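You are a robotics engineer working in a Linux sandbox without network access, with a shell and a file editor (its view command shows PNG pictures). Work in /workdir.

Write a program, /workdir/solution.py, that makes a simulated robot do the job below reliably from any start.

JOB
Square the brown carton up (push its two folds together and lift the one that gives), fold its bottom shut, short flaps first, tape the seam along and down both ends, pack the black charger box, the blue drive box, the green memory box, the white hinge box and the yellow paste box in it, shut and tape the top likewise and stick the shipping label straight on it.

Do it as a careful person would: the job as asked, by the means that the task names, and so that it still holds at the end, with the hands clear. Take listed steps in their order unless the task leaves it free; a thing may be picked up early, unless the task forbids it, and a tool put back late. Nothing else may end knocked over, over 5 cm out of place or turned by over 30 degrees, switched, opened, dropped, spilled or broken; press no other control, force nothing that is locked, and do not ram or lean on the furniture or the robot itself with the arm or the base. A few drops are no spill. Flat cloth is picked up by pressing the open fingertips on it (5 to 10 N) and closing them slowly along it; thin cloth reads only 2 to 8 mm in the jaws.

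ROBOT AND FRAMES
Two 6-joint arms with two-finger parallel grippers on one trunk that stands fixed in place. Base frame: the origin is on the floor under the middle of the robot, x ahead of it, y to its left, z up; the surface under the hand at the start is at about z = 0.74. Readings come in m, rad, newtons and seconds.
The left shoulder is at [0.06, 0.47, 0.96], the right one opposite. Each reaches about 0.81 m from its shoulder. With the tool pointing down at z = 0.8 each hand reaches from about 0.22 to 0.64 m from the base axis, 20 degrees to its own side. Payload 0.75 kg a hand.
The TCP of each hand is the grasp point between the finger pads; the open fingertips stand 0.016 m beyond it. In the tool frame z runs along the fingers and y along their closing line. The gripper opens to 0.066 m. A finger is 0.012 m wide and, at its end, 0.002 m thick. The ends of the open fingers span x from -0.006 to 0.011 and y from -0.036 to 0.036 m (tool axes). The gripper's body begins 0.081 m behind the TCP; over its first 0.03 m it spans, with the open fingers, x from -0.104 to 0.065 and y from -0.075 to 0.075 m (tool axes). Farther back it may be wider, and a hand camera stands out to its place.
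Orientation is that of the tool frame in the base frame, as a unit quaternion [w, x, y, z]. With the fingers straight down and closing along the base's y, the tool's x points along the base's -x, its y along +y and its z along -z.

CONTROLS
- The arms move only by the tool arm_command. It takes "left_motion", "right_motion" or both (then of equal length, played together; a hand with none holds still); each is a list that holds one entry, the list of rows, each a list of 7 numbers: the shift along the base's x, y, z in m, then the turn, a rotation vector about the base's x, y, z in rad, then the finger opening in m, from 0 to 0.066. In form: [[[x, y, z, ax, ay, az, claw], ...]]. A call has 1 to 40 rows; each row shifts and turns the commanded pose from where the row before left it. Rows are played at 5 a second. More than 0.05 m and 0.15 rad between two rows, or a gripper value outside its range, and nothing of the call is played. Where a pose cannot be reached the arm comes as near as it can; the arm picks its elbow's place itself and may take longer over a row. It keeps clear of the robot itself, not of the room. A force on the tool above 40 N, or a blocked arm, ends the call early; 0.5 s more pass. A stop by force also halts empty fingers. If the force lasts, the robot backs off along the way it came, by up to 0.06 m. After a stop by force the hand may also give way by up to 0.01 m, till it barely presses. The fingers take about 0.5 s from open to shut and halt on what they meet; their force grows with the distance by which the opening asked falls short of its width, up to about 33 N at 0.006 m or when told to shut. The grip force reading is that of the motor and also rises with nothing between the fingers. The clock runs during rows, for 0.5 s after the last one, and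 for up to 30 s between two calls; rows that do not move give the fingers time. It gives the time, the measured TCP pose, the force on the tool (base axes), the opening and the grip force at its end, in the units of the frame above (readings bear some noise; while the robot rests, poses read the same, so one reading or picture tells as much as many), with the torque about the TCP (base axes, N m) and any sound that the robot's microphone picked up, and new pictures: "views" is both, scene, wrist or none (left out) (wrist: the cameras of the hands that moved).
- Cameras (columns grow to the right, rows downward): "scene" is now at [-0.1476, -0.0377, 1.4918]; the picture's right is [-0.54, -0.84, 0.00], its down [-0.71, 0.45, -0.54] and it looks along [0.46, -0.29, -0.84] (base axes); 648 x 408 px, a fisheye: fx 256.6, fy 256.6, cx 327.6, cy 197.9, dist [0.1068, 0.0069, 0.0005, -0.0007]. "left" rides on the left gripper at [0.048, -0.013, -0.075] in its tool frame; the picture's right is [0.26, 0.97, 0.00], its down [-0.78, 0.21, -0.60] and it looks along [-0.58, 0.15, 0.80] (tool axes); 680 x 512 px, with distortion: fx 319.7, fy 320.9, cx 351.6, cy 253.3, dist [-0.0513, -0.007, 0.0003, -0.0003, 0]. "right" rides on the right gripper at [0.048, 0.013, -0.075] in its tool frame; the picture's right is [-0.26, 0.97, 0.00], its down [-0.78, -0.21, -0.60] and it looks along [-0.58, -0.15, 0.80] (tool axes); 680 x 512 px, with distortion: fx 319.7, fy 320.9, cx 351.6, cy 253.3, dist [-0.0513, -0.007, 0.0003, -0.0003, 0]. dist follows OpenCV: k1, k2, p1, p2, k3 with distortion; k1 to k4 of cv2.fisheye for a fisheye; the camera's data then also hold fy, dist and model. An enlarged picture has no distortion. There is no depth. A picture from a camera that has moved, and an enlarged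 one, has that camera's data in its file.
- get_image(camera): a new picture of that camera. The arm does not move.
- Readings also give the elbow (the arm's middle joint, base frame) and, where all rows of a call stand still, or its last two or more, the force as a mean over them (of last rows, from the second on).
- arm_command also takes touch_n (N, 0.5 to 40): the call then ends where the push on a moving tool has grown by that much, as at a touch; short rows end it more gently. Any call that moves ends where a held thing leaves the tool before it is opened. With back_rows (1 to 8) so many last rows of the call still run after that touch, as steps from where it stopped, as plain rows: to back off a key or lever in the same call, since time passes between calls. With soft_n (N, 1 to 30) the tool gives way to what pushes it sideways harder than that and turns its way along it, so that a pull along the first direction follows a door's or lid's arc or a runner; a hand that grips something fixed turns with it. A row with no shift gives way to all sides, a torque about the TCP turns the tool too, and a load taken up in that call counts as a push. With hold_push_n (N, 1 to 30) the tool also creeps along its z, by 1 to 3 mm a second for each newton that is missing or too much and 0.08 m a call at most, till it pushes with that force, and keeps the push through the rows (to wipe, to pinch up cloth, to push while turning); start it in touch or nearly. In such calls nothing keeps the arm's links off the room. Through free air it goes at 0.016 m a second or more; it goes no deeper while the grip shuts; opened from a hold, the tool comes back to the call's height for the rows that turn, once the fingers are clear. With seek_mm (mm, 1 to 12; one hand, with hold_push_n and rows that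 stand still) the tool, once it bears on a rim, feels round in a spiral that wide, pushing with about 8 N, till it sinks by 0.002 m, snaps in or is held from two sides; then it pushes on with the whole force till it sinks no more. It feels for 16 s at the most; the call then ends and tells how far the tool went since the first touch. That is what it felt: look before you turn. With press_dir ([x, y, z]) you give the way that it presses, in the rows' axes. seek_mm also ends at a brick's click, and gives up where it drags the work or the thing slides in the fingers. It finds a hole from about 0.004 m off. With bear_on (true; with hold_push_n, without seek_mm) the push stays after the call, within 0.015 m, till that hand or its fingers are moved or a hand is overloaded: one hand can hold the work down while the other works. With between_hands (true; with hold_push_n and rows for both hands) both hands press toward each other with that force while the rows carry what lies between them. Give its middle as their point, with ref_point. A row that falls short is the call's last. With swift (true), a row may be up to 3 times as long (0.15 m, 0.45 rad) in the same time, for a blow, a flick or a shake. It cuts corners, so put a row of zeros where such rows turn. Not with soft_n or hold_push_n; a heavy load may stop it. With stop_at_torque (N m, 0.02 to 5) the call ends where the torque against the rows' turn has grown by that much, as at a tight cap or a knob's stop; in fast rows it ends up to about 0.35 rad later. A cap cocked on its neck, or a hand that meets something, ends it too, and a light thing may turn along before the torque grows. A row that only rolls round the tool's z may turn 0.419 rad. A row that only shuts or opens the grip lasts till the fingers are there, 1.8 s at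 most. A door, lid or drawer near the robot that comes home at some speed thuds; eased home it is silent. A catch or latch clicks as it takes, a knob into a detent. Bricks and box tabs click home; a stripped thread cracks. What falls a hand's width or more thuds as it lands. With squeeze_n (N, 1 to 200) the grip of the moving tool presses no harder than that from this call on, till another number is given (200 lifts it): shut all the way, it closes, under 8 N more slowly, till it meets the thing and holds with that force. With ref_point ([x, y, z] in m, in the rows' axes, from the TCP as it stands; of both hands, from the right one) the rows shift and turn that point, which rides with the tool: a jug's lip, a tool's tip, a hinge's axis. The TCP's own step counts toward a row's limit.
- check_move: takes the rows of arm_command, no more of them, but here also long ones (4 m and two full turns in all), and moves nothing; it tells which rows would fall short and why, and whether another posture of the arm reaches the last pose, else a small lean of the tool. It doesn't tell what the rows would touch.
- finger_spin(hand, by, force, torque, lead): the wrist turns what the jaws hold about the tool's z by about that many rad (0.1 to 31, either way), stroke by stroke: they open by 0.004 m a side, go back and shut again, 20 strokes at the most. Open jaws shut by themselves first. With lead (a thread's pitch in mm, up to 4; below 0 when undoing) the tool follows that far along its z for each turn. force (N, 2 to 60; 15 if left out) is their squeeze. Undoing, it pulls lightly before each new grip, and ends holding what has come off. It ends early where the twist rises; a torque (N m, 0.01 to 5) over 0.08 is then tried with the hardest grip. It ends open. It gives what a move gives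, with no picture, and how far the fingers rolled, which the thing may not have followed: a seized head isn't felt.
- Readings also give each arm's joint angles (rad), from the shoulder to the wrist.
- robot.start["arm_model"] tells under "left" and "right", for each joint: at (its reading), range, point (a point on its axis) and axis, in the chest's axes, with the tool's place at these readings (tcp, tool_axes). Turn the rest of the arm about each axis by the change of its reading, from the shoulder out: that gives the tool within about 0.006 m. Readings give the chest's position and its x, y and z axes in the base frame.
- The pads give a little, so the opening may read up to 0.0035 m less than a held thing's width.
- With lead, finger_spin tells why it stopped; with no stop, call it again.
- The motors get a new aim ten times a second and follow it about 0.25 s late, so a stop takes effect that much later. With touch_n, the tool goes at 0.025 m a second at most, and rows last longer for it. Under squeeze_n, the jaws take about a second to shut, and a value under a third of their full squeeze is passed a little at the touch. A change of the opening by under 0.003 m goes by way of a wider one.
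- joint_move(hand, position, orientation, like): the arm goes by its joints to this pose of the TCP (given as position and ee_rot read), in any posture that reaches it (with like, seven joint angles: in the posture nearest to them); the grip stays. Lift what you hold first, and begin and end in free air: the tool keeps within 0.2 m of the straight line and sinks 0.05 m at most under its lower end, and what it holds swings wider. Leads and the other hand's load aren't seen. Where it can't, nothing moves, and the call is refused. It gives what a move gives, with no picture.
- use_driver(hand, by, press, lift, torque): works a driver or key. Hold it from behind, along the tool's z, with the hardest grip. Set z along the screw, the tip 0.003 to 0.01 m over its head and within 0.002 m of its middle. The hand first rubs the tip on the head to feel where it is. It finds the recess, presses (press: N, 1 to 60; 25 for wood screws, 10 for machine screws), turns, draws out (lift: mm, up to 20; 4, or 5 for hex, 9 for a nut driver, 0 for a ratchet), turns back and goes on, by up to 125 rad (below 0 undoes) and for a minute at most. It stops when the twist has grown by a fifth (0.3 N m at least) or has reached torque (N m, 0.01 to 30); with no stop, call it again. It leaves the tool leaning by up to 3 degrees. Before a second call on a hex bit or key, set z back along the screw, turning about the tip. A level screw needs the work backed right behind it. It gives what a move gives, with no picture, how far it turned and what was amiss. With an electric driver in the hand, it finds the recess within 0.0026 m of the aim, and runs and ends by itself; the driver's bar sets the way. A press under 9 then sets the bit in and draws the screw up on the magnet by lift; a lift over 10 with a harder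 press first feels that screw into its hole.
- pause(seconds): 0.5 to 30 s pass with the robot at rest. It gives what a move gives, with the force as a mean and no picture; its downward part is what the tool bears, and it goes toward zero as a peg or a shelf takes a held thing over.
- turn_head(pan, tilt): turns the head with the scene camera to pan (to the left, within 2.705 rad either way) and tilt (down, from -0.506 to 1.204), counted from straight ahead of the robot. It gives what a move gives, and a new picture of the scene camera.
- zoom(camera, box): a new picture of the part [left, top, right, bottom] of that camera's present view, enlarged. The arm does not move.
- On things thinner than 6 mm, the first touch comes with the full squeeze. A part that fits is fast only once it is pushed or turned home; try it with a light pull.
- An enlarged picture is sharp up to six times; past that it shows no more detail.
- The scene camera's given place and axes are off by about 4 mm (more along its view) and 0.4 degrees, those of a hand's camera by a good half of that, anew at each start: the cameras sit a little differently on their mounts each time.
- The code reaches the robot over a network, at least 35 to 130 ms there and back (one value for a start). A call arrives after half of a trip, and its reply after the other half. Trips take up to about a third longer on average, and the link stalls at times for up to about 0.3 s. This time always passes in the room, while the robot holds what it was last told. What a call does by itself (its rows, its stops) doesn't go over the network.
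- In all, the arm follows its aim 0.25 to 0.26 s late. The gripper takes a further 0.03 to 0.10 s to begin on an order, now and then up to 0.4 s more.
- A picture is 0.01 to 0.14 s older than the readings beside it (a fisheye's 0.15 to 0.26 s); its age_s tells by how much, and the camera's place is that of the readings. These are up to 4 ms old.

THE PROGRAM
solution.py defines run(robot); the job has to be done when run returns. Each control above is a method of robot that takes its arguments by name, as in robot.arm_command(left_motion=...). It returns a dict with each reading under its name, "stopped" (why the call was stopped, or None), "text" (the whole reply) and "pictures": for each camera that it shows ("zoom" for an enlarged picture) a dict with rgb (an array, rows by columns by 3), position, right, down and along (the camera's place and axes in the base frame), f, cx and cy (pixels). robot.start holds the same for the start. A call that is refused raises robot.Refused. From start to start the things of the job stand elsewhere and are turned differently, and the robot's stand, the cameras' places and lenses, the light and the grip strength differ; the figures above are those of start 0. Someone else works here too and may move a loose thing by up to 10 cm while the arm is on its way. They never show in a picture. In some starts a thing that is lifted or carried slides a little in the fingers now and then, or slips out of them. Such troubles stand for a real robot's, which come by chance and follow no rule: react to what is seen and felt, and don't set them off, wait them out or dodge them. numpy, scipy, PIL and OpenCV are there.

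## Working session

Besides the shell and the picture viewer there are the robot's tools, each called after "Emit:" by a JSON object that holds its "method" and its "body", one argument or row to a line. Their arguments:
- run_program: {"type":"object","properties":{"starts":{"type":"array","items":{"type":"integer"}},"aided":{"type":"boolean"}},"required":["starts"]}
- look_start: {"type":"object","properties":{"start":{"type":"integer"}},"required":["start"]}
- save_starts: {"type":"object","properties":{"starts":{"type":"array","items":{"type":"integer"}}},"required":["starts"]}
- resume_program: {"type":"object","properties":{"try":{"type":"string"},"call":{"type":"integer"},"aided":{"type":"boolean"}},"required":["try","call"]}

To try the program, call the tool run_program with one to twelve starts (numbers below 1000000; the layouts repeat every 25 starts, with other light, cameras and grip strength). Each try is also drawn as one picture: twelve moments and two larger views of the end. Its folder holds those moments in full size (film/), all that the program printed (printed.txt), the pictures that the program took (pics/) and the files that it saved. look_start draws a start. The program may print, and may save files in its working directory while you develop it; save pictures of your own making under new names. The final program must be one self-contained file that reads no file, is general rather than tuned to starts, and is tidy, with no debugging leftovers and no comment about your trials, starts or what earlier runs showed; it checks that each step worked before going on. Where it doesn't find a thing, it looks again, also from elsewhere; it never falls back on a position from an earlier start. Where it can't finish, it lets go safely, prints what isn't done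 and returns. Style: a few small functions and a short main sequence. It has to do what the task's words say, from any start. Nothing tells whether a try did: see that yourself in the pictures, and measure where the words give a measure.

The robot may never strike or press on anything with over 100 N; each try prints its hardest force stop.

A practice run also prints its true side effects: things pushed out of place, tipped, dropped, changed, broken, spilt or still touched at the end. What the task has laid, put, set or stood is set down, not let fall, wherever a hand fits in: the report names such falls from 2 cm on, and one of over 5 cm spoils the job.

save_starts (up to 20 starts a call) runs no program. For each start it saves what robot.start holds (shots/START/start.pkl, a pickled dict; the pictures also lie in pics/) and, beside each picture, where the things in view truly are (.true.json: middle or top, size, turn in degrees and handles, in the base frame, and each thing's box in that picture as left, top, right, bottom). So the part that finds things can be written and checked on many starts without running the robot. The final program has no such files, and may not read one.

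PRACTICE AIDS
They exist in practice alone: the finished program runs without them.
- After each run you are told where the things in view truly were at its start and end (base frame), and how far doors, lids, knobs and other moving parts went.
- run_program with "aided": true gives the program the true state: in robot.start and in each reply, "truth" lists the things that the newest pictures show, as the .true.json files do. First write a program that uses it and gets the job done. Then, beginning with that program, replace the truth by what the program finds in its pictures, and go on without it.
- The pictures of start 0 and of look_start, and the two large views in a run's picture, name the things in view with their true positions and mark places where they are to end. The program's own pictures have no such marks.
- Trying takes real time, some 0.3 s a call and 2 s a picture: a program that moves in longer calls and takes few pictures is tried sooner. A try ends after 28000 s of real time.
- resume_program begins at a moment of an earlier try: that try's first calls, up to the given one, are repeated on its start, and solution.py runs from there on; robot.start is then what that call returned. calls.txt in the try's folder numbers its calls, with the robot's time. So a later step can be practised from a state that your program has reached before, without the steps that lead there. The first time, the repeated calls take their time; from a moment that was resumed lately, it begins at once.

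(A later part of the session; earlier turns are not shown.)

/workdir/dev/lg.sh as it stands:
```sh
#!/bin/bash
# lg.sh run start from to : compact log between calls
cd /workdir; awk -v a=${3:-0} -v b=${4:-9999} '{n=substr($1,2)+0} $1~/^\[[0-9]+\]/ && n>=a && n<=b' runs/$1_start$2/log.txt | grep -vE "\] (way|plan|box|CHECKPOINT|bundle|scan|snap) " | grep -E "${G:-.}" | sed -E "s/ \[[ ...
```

```bash
cd /workdir; ls; ls src; wc -l src/*; cat src/75_label.py
```

```text
dev
pics
runs
shots
solution.py
src
start0
tmp
10_geometry.py
20_robot.py
30_calibrate.py
35_seeing.py
40_things.py
50_finding.py
60_carton.py
65_pack.py
70_tape.py
75_label.py
90_main.py
   237 src/10_geometry.py
   474 src/20_robot.py
   138 src/30_calibrate.py
   115 src/35_seeing.py
   157 src/40_things.py
   244 src/50_finding.py
   376 src/60_carton.py
   336 src/65_pack.py
   288 src/70_tape.py
   128 src/75_label.py
    83 src/90_main.py
  2576 total


# ---------------------------------------------------------------- the label

PINCH = 0.014


def label_grasp(tilt, roll):
    """The tool's pose in the label's frame, whose x runs from the free end."""
    return fingertips([PINCH - LABEL[0], 0, 0], slanted(90 - tilt, X, roll * Z))


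def plan_peel(rig, label):
    def run(tilt, roll):
        grasp = label_grasp(tilt, roll)
        return [label @ shifted(grasp, shift) for shift in ([-0.04, 0, 0.035], [-0.022, 0, 0.002], 0 * Z, [-0.01, 0, 0.02], [0, 0, 0.06], [-0.01, 0, 0.14])]

    return rig.plan(rig.left, run, 0.022, touch=("label feeder",), tilt=(25, 32), roll=(1, -1))


def label_place(carton):
    """The label's frame on the near half of the top, as the board shows it."""
    return carton.lid @ level(-0.032, 0, CARD, -np.pi / 2)


def plan_lay(rig, carton, grasp):
    """The label's far end touches first; the hand then sinks on an arc about it, and at last slips out from under it."""
    free = 2 * LABEL[0] - PINCH

    def run():
        arc = [[free - np.sqrt(free ** 2 - min(up, 0.05) ** 2), 0, up] for up in (0.09, 0.05, 0.035, 0.02, 0.01, 0.0035)]
        away = [[0, 0, 0.008], [-0.03, 0, 0.008], [-0.06, 0, 0.07]]
        return [label_place(carton) @ shifted(grasp, shift) for shift in arc + away]

    return plan_over(rig, rig.left, carton, run, 0.01)


def plan_labelling(rig, carton):
    label = rig.world["label feeder"].frame @ pose(LABEL_SEAT)
    with rig.supposing({"carton": carton}):
        peel = plan_peel(rig, label)
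    return peel, plan_lay(rig, carton, label_grasp(**peel.choice))


def plan_rub(rig, carton, opening, stops, **options):
    """The right hand's two fingertips go along the label: stops of (along, up, push)."""
    def run(tilt, end):
        axes = level(0, 0, 0, end)[:3, :3] @ slanted(tilt, X, Y)
        return [Aim(label_place(carton) @ fingertips([along, 0, up], axes), None, -push * Z) for along, up, push in stops]

    return plan_over(rig, rig.right, carton, run, opening, tilt=(0, -15, 15, -30, 30), end=(0, np.pi), **options)


def find_label(rig, carton):
    """A sighting of the label about where it belongs on the carton."""
    locate(rig, "carton")
    look = Look([(Solid(pose(), LABEL), "white")], 0.01)
    seen = look.fit([rig.survey(carton.corners)], label_place(carton), [0.012, 0.012, 0, 0, 0, 0.1])
    note("label", seen.share, gap(label_place(carton), seen.frame))
    return seen


def peel_label(rig):
    """Pinch the label's free end and draw it up off the feeder; it then hangs from the fingers at a slant."""
    arm = rig.left
    locate(rig, "label feeder")
    (plan,) = approach(rig, "label feeder", [plan_peel(rig, rig.world["label feeder"].frame @ pose(LABEL_SEAT))], close=False)
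    rig.play([plan], np.s_[1:3], speed=0.04, rest=2)
    rig.grip(arm, 0)
    arm.hold = label_grasp(**plan.choice)
    hanging = inverse(arm.hold) @ turned(np.eye(4), 28 * DEG * Y, place(arm.hold, TIP * Z))
    rig.play([plan], np.s_[3:], speed=0.04)
    arm.carry(place(hanging, lattice(-LABEL, LABEL, (8, 6, 1))))


def hover_label(rig, carton):
    """Bring the label over its place, see that it is in the fingers, and give the plan to lay it."""
    arm = rig.left
    locate(rig, "carton")
    outline, arm.carried = arm.carried, arm.carried[:0]
    lay = plan_lay(rig, carton, arm.hold)
    arm.carried = outline
    (lay,) = approach(rig, "carton", [lay], close=False)
    arm.carry()
    points = place(arm.pose, outline)
    white = tinted(tones_of(rig.survey(points), points), *TINTS["white"])
    note("label in hand", np.nanmean(white))
    snap(rig, "label", block(carton.lid[:3, 3], [0.1, 0.12, 0.04]))
    snap(rig, "labelw", arm=arm)
    if np.nansum(white) < 0.12 * np.isfinite(white).sum():
        raise Failed("the label is not between the fingers")
    return lay


def lay_label(rig, carton, lay):
    """The right hand holds the label's far half down while the left one lets go."""
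    rig.play([lay], np.s_[1:6], speed=0.03)
    press = plan_rub(rig, carton, 0.04, [(0.035, 0.06, 0), (0.035, 0.002, 0), (0.035, 0, 5), (0.035, 0, 0), (0.035, 0.05, 0)])
    rig.enter(press)
    rig.play([press], np.s_[1:3], speed=0.05)
    rig.move({rig.left: [lay.run[6]._replace(opening=0.009)]}, speed=0.01, rest=3)
    rig.play([lay], np.s_[7:8], speed=0.02)
    rig.play([lay], np.s_[8:], speed=0.08)
    rig.play([press], np.s_[3:], speed=0.08)
    park(rig, *rig.arms)


def stick_label(rig, carton):
    if not len(rig.left.carried):
        if find_label(rig, carton).share > 0.45:
            return
        make_ready(rig, carton, plan_labelling)
        peel_label(rig)
    lay_label(rig, carton, hover_label(rig, carton))
    if not sure(find_label(rig, carton)):
        raise Failed("the label does not lie on the carton")


def rub_label(rig, carton):
    """Press the label on all over, and see that it lies straight."""
    stops = [stop for along in (0.045, 0.015, -0.015, -0.045) for stop in ((along, 0.012, 0), (along, 0, 6), (along, 0.012, 0))]
    for opening in (0.062, 0.02):
        plan = plan_rub(rig, carton, opening, [(0.045, 0.04, 0)] + stops + [(-0.045, 0.04, 0)])
        rig.play(approach(rig, "carton", [plan], close=False), np.s_[1:], speed=0.05)
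    park(rig, rig.right)
    seen = find_label(rig, carton)
    if not sure(seen) or abs(gap(label_place(carton), seen.frame)[5]) > 8 * DEG:
        raise Failed("the label does not lie straight")
```

```bash
cd /workdir; cat src/90_main.py; grep -c TROUBLE runs/077_*/log.txt; grep TROUBLE runs/077_*/log.txt | cut -c1-220
```

```text
# ---------------------------------------------------------------- the job

def turn_bottom_up(rig, carton):
    move_carton(rig, carton, 1, work_spots(), plan_closing)


def lay_down(rig, carton):
    move_carton(rig, carton, 2, tumbling_spots(), plan_tumble)


def stand_up(rig, carton):
    move_carton(rig, carton, 3, packing_spots(rig), plan_packing)


def slide_to_work(rig, carton):
    move_carton(rig, carton, 3, work_spots(), plan_closing)


def back_off(rig):
    """Stop pressing and lift the hands; draw the empty ones back and park them."""
    busy = [arm for arm in rig.arms if np.abs(arm.joints - PARKED).max() > 0.2]
    for arm in busy:
        rig.sync(arm)
    for arm in busy:
        if len(arm.carried):
            rig.move({arm: [shifted(arm.goal, 0.1 * Z)]}, speed=0.08)
        else:
            rig.grip(arm, min(OPEN, max(arm.width, arm.opening) + 0.012))
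            rig.move({arm: [shifted(arm.goal @ pose(-0.03 * Z), 0.03 * Z)]}, speed=0.08)
    park(rig, *(arm for arm in busy if not len(arm.carried)))


def persist(rig, step, *arguments, tries=4):
    """Do a step, and after trouble back off and try it again."""
    for left in reversed(range(tries)):
        try:
            return step(rig, *arguments)
        except Failed as trouble:
            note("TROUBLE", trouble)
            if not left:
                raise
            with contextlib.suppress(Failed):
                back_off(rig)


def steps():
    """The job's steps in order: what each does, and how."""
    def shutting(side):
        return [(f"fold the {side} short flaps", fold_short_flaps), (f"fold the {side} long flaps", fold_long_flaps),
                (f"tape the {side}", tape_seam)]

    packing = [(what, functools.partial(step, name=name)) for name in BOXES for what, step in
               [(f"pack the {name}", pack_box), (f"push the {name} to its end", push_to_end)][:1 + (name in ENDS)]]
    return [("square the carton up", square_up), ("turn it bottom up", turn_bottom_up), *shutting("bottom"),
            ("lay it down", lay_down), ("stand it up", stand_up), *packing, ("slide it out", slide_to_work),
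            *shutting("top"), ("stick the label on", stick_label), ("rub the label on", rub_label)]


def let_go(rig):
    """Lower what the hands still hold on to what lies under it, open them and park them."""
    for arm in rig.arms:
        with contextlib.suppress(Failed):
            for _ in range(4 * bool(len(arm.carried))):
                rig.move({arm: [shifted(arm.goal, -rig.room(place(arm.goal, arm.carried)).min() * Z)]}, speed=0.05)
        arm.carry()
    with contextlib.suppress(Failed):
        back_off(rig)


def run(robot):
    rig, to_do = Rig(robot), steps()
    try:
        persist(rig, calibrate)
        persist(rig, scan)
        while to_do:
            persist(rig, lambda rig: to_do[0][1](rig, rig.world["carton"]))
            to_do, rig.spurned = to_do[1:], []
        print("The carton is packed, taped and labelled.")
    except Exception as trouble:
        let_go(rig)
        print(f"Stopped, as {trouble}. Not done: {', '.join(what for what, _ in to_do)}.")
runs/077_start103/log.txt:0
runs/077_start110/log.txt:0
runs/077_start112/log.txt:6
runs/077_start117/log.txt:1
runs/077_start118/log.txt:0
runs/077_start119/log.txt:1
runs/077_start120/log.txt:4
runs/077_start75/log.txt:4
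runs/077_start79/log.txt:1
runs/077_start82/log.txt:0
runs/077_start83/log.txt:6
runs/077_start90/log.txt:0
runs/077_start112/log.txt:[63] TROUBLE the carton does not stand square
runs/077_start112/log.txt:[132] TROUBLE a short flap still stands
runs/077_start112/log.txt:[324] TROUBLE the green memory box is no longer where it was
runs/077_start112/log.txt:[330] TROUBLE the green memory box cannot be got hold of
runs/077_start112/log.txt:[332] TROUBLE the green memory box cannot be got hold of
runs/077_start112/log.txt:[334] TROUBLE the green memory box cannot be got hold of
runs/077_start117/log.txt:[268] TROUBLE a move was cut short (stopped in row 10 (right hand): the held thing left the tool; the commanded pose is now the measured one)
runs/077_start119/log.txt:[63] TROUBLE the carton does not stand square
runs/077_start120/log.txt:[560] TROUBLE the label is not between the fingers
runs/077_start120/log.txt:[573] TROUBLE the label feeder is no longer where it was
runs/077_start120/log.txt:[595] TROUBLE the label feeder is not to be seen
runs/077_start120/log.txt:[611] TROUBLE the label feeder is not to be seen
runs/077_start75/log.txt:[198] TROUBLE the arms have no room to work
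runs/077_start75/log.txt:[200] TROUBLE the arms have no room to work
runs/077_start75/log.txt:[202] TROUBLE the arms have no room to work
runs/077_start75/log.txt:[204] TROUBLE the arms have no room to work
runs/077_start79/log.txt:[374] TROUBLE the green memory box does not come within reach
runs/077_start83/log.txt:[278] TROUBLE the right arm finds no clear way
runs/077_start83/log.txt:[295] TROUBLE the right arm finds no clear way
runs/077_start83/log.txt:[626] TROUBLE the label is not between the fingers
runs/077_start83/log.txt:[655] TROUBLE the label feeder is not to be seen
runs/077_start83/log.txt:[684] TROUBLE the label feeder is not to be seen
runs/077_start83/log.txt:[713] TROUBLE the label feeder is not to be seen
```

```bash
cd /workdir; G='.' W=200 dev/lg.sh 077 120 535 615; echo; G='.' W=200 dev/lg.sh 077 83 595 660; ls runs/077_start120 | grep -i label; ls runs/077_start83 | grep -i label; grep "label in hand" runs/07*/log.txt
```

```text
[535] t1089 R p[.464 -.376 1.002] e[1 0 0] F[-4 -1 -1] w66.1 
[537] t1094 R p[.347 -.499 1.116] e[1 0 0] F[4 0 2] w66.1 
[537] orange
[538] STEP 18 stick the label on
[539] SEE carton h .08 .42 moved -0 0 0 .1 err -5 0 0 .4 lean .0 {rtf: 90.0, btf: 90.0, rw: 89.3}
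[540] label .0
[541] SEE carton h .08 .42 moved 0 -0 0 .1 err -5 0 0 .3 lean .0 {rtf: 90.0, btf: 90.0, rw: 89.3}
[542] SEE label h .52 .78 moved 0 -0 0 .1 err -0 0 0 .7
[543] t1100 L p[.465 .272 .949] e[0 0 0] F[-1 1 2] w22.3 
[544] t1101 L p[.452 .237 .9 ] e[3 -1 7] F[1 -1 3] w22.3 R p[.347 -.499 1.115] e[1 0 -1] F[3 -1 2] w66.1 
[545] t1103 L p[.421 .241 .859] e[-1 0 0] F[0 0 1] w22.3 
[547] SEE label lh .61 .73 moved 0 -0 0 .2 err -0 0 0 1.0
[548] t1106 L p[.462 .229 .824] e[1 -1 0] F[-2 2 2] w22.3 
[549] t1108 L p[.464 .229 .829] e[3 -2 6] F[-11 6 12] w2.5 {squeeze_n: 200}
[550] t1113 L p[.452 .232 .962] e[0 0 -1] F[0 0 -2] w.4 
[551] SEE carton h .07 .41 moved -0 -1 0 .4 err ? lean .0 {}
[552] t1115 L p[.463 .119 .987] e[1 0 -1] F[-2 3 2] w.4 
[553] t1116 L p[.461 .096 .994] e[0 4 3] F[-3 2 1] w.4 R p[.345 -.499 1.115] e[-1 0 -1] F[2 -1 0] w66.1 
[554] t1117 L p[.427 -.043 .997] e[1 4 5] F[-3 2 1] w.4 R p[.345 -.499 1.115] e[-1 0 -1] F[1 1 0] w66.1 
[555] t1119 L p[.376 -.142 .976] e[-1 1 8] F[-4 6 0] w.4 R p[.345 -.499 1.115] e[-1 0 -1] F[1 0 1] w66.1 
[556] t1120 L p[.34 -.201 .948] e[-4 -2 2] F[-2 7 1] w.4 
[557] SEE carton h .05 .47 moved 0 1 0 1.1 err -4 1 0 1.0 lean .0 {btf: 90.0, ltf: 90.0, ftf: 90.3, bw: 90.7, rtf: 90.0, lw: 89.3, lbf: 89.8, bbf: 90.0}
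[558] label in hand .115384616
[560] TROUBLE the label is not between the fingers
[561] t1122 L p[.34 -.2 .948] e[0 0 0] F[-1 -1 0] w.4 R p[.345 -.499 1.115] e[-1 0 -1] F[2 1 1] w66.1 
[562] t1123 L p[.34 -.2 .947] e[0 1 -1] F[-1 4 -1] w12.2 {squeeze_n: 200}
[563] t1125 L p[.327 -.178 .993] e[0 0 -1] F[3 -9 0] w12.2 
[564] t1132 L p[.344 .499 1.118] e[-2 0 -1] F[2 1 2] w66.3 
[565] SEE carton h .07 .41 moved -0 -1 0 1.1 err -5 -0 0 .1 lean .0 {rtf: 90.0, btf: 90.0, rw: 89.3}
[566] label .0
[567] SEE carton h .07 .41 moved -0 0 0 .0 err -5 -0 0 .0 lean .0 {rtf: 90.0, btf: 90.0, rw: 89.3}
[568] SEE label h .14 .35 moved 0 0 0 .2 err 201 -267 -239 103.2
[569] t1137 L p[.467 .273 .949] e[2 1 -1] F[0 0 2] w22.4 
[570] t1139 L p[.453 .238 .901] e[4 0 7] F[1 0 1] w22.4 R p[.345 -.499 1.115] e[-1 0 -1] F[2 -1 0] w66.1 
[571] t1141 L p[.423 .241 .858] e[1 0 0] F[1 -1 2] w22.4 
[573] SEE label lh .09 .35 moved -64 57 0 20.5 err -1 12 31 14.7
[573] TROUBLE the label feeder is no longer where it was
[574] t1143 L p[.422 .241 .858] e[-1 0 -1] F[-1 0 -2] w22.4 R p[.345 -.5 1.115] e[-1 -1 -1] F[1 -1 0] w66.1 
[575] t1144 L p[.422 .24 .858] e[-1 -1 0] F[0 -1 0] w34.2 {squeeze_n: 200}
[576] t1146 L p[.399 .249 .905] e[0 1 1] F[3 -2 -4] w34.2 
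[577] t1148 L p[.419 .233 .932] e[-1 0 -1] F[-1 -2 -2] w66.1 
[578] t1149 L p[.437 .252 .975] e[-2 -1 -7] F[1 0 -3] w66.1 R p[.345 -.5 1.115] e[-1 -1 -1] F[1 0 0] w66.1 
[579] t1153 L p[.346 .499 1.119] e[1 -1 0] F[0 0 -2] w66.1 
[580] SEE carton h .08 .42 moved -0 1 0 .4 err -5 0 0 .3 lean .0 {rtf: 90.0, btf: 90.0, rw: 89.3}
[581] label .0
[582] SEE carton h .07 .41 moved -0 -0 0 .3 err -5 -0 0 .0 lean .0 {rtf: 90.0, btf: 90.0, rw: 89.3}
[583] SEE label h .04 .23 moved -21 -21 0 29.5 err -23 -8 31 14.7
[584] t1158 L p[.415 .271 .942] e[-3 -1 -2] F[-4 2 -1] w66.1 
[586] t1161 L p[.345 .498 1.119] e[0 -1 0] F[3 -1 2] w66.1 
[586] SEE label hl .06 .23 moved -8 -6 0 8.2 err -10 6 31 6.5
[587] t1166 R p[.326 .088 .964] e[-1 -1 0] F[-2 -4 -1] w66.1 
[589] t1171 R p[.348 -.498 1.115] e[2 1 -1] F[4 0 2] w66.1 
[589] SEE label hlr .07 .23 moved 64 -57 0 20.4 err 63 -45 31 5.7
[590] t1175 L p[.439 .23 .945] e[-1 -1 1] F[-3 3 0] w66.1 
[592] t1178 L p[.346 .499 1.116] e[1 0 -2] F[4 -1 3] w66.1 
[592] SEE label hlrl .09 .23 moved 64 -57 0 20.4 err 63 -45 31 5.7
[593] t1183 L p[.442 .312 .945] e[0 0 1] F[-4 2 -1] w66.1 
[595] t1187 L p[.346 .499 1.117] e[0 0 -1] F[3 0 2] w66.1 
[595] SEE label hlrll .12 .24 moved 95 -66 0 18.2 err 94 -53 31 3.5
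[595] TROUBLE the label feeder is not to be seen
[596] SEE carton h .07 .41 moved 0 -0 0 .1 err -5 -0 0 .1 lean .0 {rtf: 90.0, btf: 90.0, rw: 89.3}
[597] label .0
[598] SEE carton h .07 .41 moved -0 0 0 .1 err -5 -0 0 .0 lean .0 {rtf: 90.0, btf: 90.0, rw: 89.3}
[599] SEE label h .05 .24 moved -26 -20 0 29.5 err -28 -8 31 14.8
[600] t1193 L p[.417 .272 .943] e[-1 0 -1] F[-3 3 -1] w66.1 
[602] t1196 L p[.346 .501 1.117] e[1 1 -2] F[2 0 1] w66.1 
[602] SEE label hl .06 .23 moved -8 -5 0 7.2 err -10 7 31 7.5
[603] t1202 R p[.327 .09 .965] e[0 1 0] F[-3 -7 -1] w66.1 
[605] t1206 R p[.346 -.498 1.115] e[0 1 -1] F[3 0 1] w66.1 
[605] SEE label hlr .07 .23 moved 64 -57 0 20.2 err 63 -45 31 5.5
[606] t1210 L p[.439 .23 .944] e[-1 0 1] F[-4 2 -1] w66.1 
[608] t1214 L p[.345 .503 1.119] e[0 3 1] F[4 1 2] w66.1 
[608] SEE label hlrl .10 .24 moved 64 -57 0 20.1 err 63 -45 31 5.4
[609] t1219 L p[.444 .311 .946] e[1 -1 2] F[-3 2 0] w66.1 
[611] t1222 L p[.344 .501 1.118] e[-1 1 0] F[3 1 1] w66.1 
[611] SEE label hlrll .11 .24 moved 95 -66 0 18.6 err 94 -53 31 3.9
[611] TROUBLE the label feeder is not to be seen
[611] Traceback (most recent call last):

[595] t1305 L p[.372 -.039 .887] e[2 -2 10] F[0 -1 1] w59.8 R p[.439 -.415 .854] e[-2 -1 -1] F[1 1 1] w.2 
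[596] t1306 L p[.314 -.073 .857] e[-1 0 2] F[1 -2 3] w59.8 
[599] SEE carton lrh .11 .41 moved 0 1 0 .4 err -5 2 0 .1 lean .0 {rw: 89.3, lw: 89.3, rtf: 90.0, ltf: 90.0, rbf: 89.8, lbf: 89.8, btf: 90.1}
[600] t1309 L p[.325 -.094 .817] e[1 2 1] F[-2 4 2] w59.8 R p[.432 -.39 .817] e[-1 0 1] F[1 -1 2] w.2 
[601] t1311 L p[.332 -.113 .818] e[1 1 3] F[-6 15 6] w59.7 R p[.426 -.373 .817] e[0 -1 1] F[4 -8 -4] w.2 
[602] t1313 L p[.33 -.133 .819] e[5 2 2] F[-6 13 5] w59.8 R p[.472 -.369 .817] e[2 -2 1] F[0 -7 2] w.2 
[603] t1315 L p[.329 -.134 .819] e[4 1 2] F[-2 4 3] w59.8 R p[.473 -.369 .817] e[3 -2 1] F[-1 -3 2] w.2 
[604] t1317 L p[.304 -.1 .856] e[1 1 -1] F[2 -4 -4] w59.9 R p[.493 -.399 .856] e[1 1 1] F[-1 0 -3] w.2 
[605] t1318 L p[.326 -.088 .873] e[2 2 0] F[1 -4 -2] w65.9 
[606] t1320 L p[.433 .021 .958] e[1 -3 -3] F[3 -4 -1] w65.9 R p[.493 -.4 .858] e[1 0 2] F[-1 0 -2] w.2 
[607] t1324 L p[.344 .496 1.118] e[-2 -1 0] F[2 -1 1] w65.9 
[608] t1328 R p[.67 -.526 1.068] e[0 0 1] F[5 -2 -1] w66.2 
[609] t1329 L p[.344 .496 1.117] e[-2 -1 0] F[2 0 1] w65.9 R p[.668 -.54 1.074] e[2 -2 -4] F[4 -1 -2] w66.2 
[610] t1330 L p[.344 .496 1.117] e[-2 -1 0] F[1 0 0] w65.9 R p[.614 -.598 1.117] e[2 -2 -2] F[5 -1 1] w66.2 
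[611] t1335 R p[.346 -.501 1.117] e[1 0 0] F[2 -1 2] w66.2 
[612] SEE carton h .07 .40 moved 1 2 0 .1 err -5 -0 0 .2 lean .0 {rtf: 90.0, btf: 90.1, rw: 89.3, bw: 90.7, ftf: 90.2, ltf: 90.0}
[613] SEE label h .52 .77 moved 0 -1 0 .5 err -0 -0 0 .3
[614] t1341 L p[.33 -.027 .86 ] e[-3 0 2] F[-1 5 1] w22.1 
[616] SEE label lh .48 .66 moved -0 -1 0 .1 err -0 -1 0 .4
[617] t1344 L p[.373 -.023 .825] e[0 -1 1] F[-2 5 1] w22.1 
[618] t1345 L p[.375 -.023 .832] e[2 -1 8] F[-7 9 11] w1.4 {squeeze_n: 200}
[619] t1350 L p[.365 -.024 .963] e[2 0 -1] F[1 -1 -2] w.1 
[621] SEE carton lh .05 .38 moved -0 1 0 .3 err -5 0 0 .3 lean .0 {ltf: 90.0, lw: 89.3, ftf: 90.2, lbf: 89.7, btf: 90.1}
[622] t1354 L p[.346 -.226 .948] e[-2 -1 2] F[-1 2 1] w.1 
[623] SEE carton h .04 .42 moved 2 1 0 .5 err -4 2 0 .7 lean .0 {btf: 90.1, ltf: 90.0, ftf: 90.2, rtf: 90.0, bw: 90.7, lw: 89.3, lbf: 89.7, bbf: 90.0}
[624] label in hand .05882353
[626] TROUBLE the label is not between the fingers
[627] t1356 L p[.347 -.226 .949] e[0 0 1] F[-1 6 0] w.1 R p[.344 -.499 1.116] e[0 1 -1] F[1 0 1] w66.2 
[628] t1358 L p[.347 -.226 .949] e[1 0 1] F[-1 1 1] w12.3 {squeeze_n: 200}
[629] t1360 L p[.333 -.204 .994] e[1 1 0] F[4 -9 -1] w12.3 
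[630] t1366 L p[.345 .496 1.117] e[0 -1 0] F[3 0 2] w65.8 
[631] SEE carton h .07 .41 moved -2 -2 0 .7 err -5 -0 0 .0 lean .0 {rtf: 90.0, btf: 90.1, rw: 89.3, bw: 90.7, ftf: 90.2, ltf: 90.0}
[632] label .0
[633] SEE carton h .07 .40 moved -0 0 0 .3 err -5 0 0 .3 lean .0 {rtf: 90.0, btf: 90.1, rw: 89.3, bw: 90.7, ftf: 90.2, ltf: 90.0}
[634] SEE label h .13 .34 moved 1 1 0 .1 err 111 -490 -237 82.7
[635] t1373 L p[.331 -.028 .861] e[-4 -2 2] F[-1 6 1] w21.9 
[637] SEE label lh .10 .29 moved -2 -1 0 .3 err 105 -30 11 77.4
[638] t1378 L p[.367 .05 .92 ] e[-1 -1 1] F[3 -7 -1] w66.0 
[640] t1382 L p[.334 -.026 .859] e[-1 0 1] F[0 5 2] w22.2 
[640] SEE label lhl .17 .30 moved -1 -1 0 .3 err 46 -128 60 28.0
[641] t1386 R p[.397 -.102 .92 ] e[-3 1 0] F[-4 -3 -1] w66.2 
[643] t1390 R p[.344 -.5 1.116] e[-1 1 -1] F[2 0 1] w66.2 
[643] SEE label lhlr .19 .28 moved -1 -1 0 .1 err 46 -128 60 27.6
[644] t1395 L p[.344 -.023 .921] e[-1 -1 2] F[1 -3 -3] w66.1 
[646] t1399 L p[.335 -.025 .858] e[1 1 -1] F[0 0 1] w22.2 
[646] SEE label lhlrl .21 .27 moved 23 2 0 .1 err 70 -125 60 27.6
[647] t1404 R p[.459 -.109 .921] e[0 3 1] F[-5 -4 0] w66.2 
[649] t1409 R p[.344 -.503 1.117] e[0 -3 0] F[3 1 2] w66.2 
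[649] SEE label lhlrlr .25 .27 moved 23 2 0 .1 err 70 -125 60 27.6
[650] t1414 L p[.462 .084 .918] e[1 0 0] F[-6 4 -1] w66.0 
[652] t1419 L p[.335 -.026 .858] e[0 0 0] F[0 0 2] w22.2 
[652] SEE label lhlrlrl .31 .27 moved 23 1 0 .1 err 70 -125 60 27.6
[653] t1426 R p[.269 .008 1.015] e[-3 2 -1] F[-2 -6 -2] w66.2 
[655] t1430 R p[.344 -.5 1.116] e[0 0 -1] F[3 0 1] w66.2 
[655] SEE label lhlrlrlr .30 .26 moved 23 2 0 .1 err 70 -125 60 27.8
[655] TROUBLE the label feeder is not to be seen
[656] t1434 L p[.334 -.025 .855] e[0 0 0] F[0 -1 0] w22.2 R p[.344 -.5 1.116] e[-1 0 -2] F[3 0 2] w66.2 
[657] t1436 L p[.334 -.025 .855] e[0 0 -1] F[0 0 -1] w34.0 {squeeze_n: 200}
[658] t1437 L p[.31 -.028 .902] e[1 0 1] F[0 0 -2] w34.0 
[659] t1442 L p[.345 .497 1.118] e[0 0 0] F[4 1 2] w65.8 
[660] SEE carton h .07 .40 moved 0 0 0 .0 err -5 0 0 .3 lean .0 {rtf: 90.0, btf: 90.1, rw: 89.3, bw: 90.7, ftf: 90.2, ltf: 90.0}
542_see105_label.pkl
547_see106_label.pkl
559_label.pkl
560_labelw.pkl
568_see111_label.pkl
573_see112_label.pkl
583_see115_label.pkl
586_see116_label.pkl
589_see117_label.pkl
592_see118_label.pkl
595_see119_label.pkl
599_see122_label.pkl
602_see123_label.pkl
605_see124_label.pkl
608_see125_label.pkl
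611_see126_label.pkl
s559_label.png
s560_labelw.png
613_see124_label.pkl
616_see125_label.pkl
625_label.pkl
626_labelw.pkl
634_see130_label.pkl
637_see131_label.pkl
640_see132_label.pkl
643_see133_label.pkl
646_see134_label.pkl
649_see135_label.pkl
652_see136_label.pkl
655_see137_label.pkl
663_see140_label.pkl
666_see141_label.pkl
669_see142_label.pkl
672_see143_label.pkl
675_see144_label.pkl
678_see145_label.pkl
681_see146_label.pkl
684_see147_label.pkl
692_see150_label.pkl
695_see151_label.pkl
698_see152_label.pkl
701_see153_label.pkl
704_see154_label.pkl
707_see155_label.pkl
710_see156_label.pkl
713_see157_label.pkl
s625_label.png
s626_labelw.png
runs/071_start30/log.txt:[523] label in hand 0.36363637
runs/071_start32/log.txt:[510] label in hand 0.36363637
runs/071_start37/log.txt:[520] label in hand 0.4473684
runs/071_start39/log.txt:[511] label in hand 0.29715008
runs/071_start45/log.txt:[489] label in hand 0.22222222
runs/071_start49/log.txt:[537] label in hand 0.4106228
runs/073_start51/log.txt:[597] label in hand 0.27272728
runs/073_start56/log.txt:[564] label in hand 0.41502276
runs/073_start61/log.txt:[568] label in hand 0.45454547
runs/073_start63/log.txt:[556] label in hand 0.36363637
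runs/073_start66/log.txt:[556] label in hand 0.35103345
runs/073_start69/log.txt:[589] label in hand 0.3812921
runs/073_start71/log.txt:[544] label in hand 0.4355964
runs/073_start73/log.txt:[530] label in hand 0.33333334
runs/074_start76/log.txt:[522] label in hand 0.24242425
runs/074_start77/log.txt:[532] label in hand 0.42105263
runs/074_start80/log.txt:[626] label in hand 0.45454547
runs/074_start84/log.txt:[518] label in hand 0.45454547
runs/074_start89/log.txt:[669] label in hand 0.35745868
runs/074_start97/log.txt:[587] label in hand 0.41567448
runs/074_start99/log.txt:[639] label in hand 0.36842105
runs/077_start103/log.txt:[505] label in hand 0.36363637
runs/077_start110/log.txt:[542] label in hand 0.17229475
runs/077_start117/log.txt:[546] label in hand 0.3939394
runs/077_start118/log.txt:[575] label in hand 0.42424244
runs/077_start119/log.txt:[551] label in hand 0.4117647
runs/077_start120/log.txt:[558] label in hand 0.115384616
runs/077_start79/log.txt:[631] label in hand 0.24242425
runs/077_start82/log.txt:[570] label in hand 0.41136107
runs/077_start83/log.txt:[624] label in hand 0.05882353
runs/077_start90/log.txt:[620] label in hand 0.40612173
```

```bash
cd /workdir; python3 dev/mont.py tmp/a.png 4 0.55 runs/077_start120/s559_label.png runs/077_start120/s560_labelw.png runs/077_start83/s625_label.png runs/077_start83/s626_labelw.png runs/077_start110/s*_label.png runs/077_start110/s*_labelw.png runs/077_start82/s*_label.png runs/077_start82/s*_labelw.png; cat dev/mont.py | head -30
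```

```text
#!/usr/bin/env python3
"""mont.py out cols scale files..."""
import sys,cv2,numpy as np,os
out,cols,sc=sys.argv[1],int(sys.argv[2]),float(sys.argv[3])
ims=[]
for f in sys.argv[4:]:
    im=cv2.imread(f); im=cv2.resize(im,None,fx=sc,fy=sc,interpolation=cv2.INTER_AREA if sc<1 else cv2.INTER_CUBIC)
    cv2.putText(im,os.path.basename(f)[:-4],(3,14),0,0.5,(0,255,255),1); ims.append(im)
H=max(i.shape[0] for i in ims); W=max(i.shape[1] for i in ims)
rows=(len(ims)+cols-1)//cols
M=np.zeros((rows*H,cols*W,3),np.uint8)
for k,i in enumerate(ims): M[k//cols*H:k//cols*H+i.shape[0],k%cols*W:k%cols*W+i.shape[1]]=i
cv2.imwrite(out,M)
```

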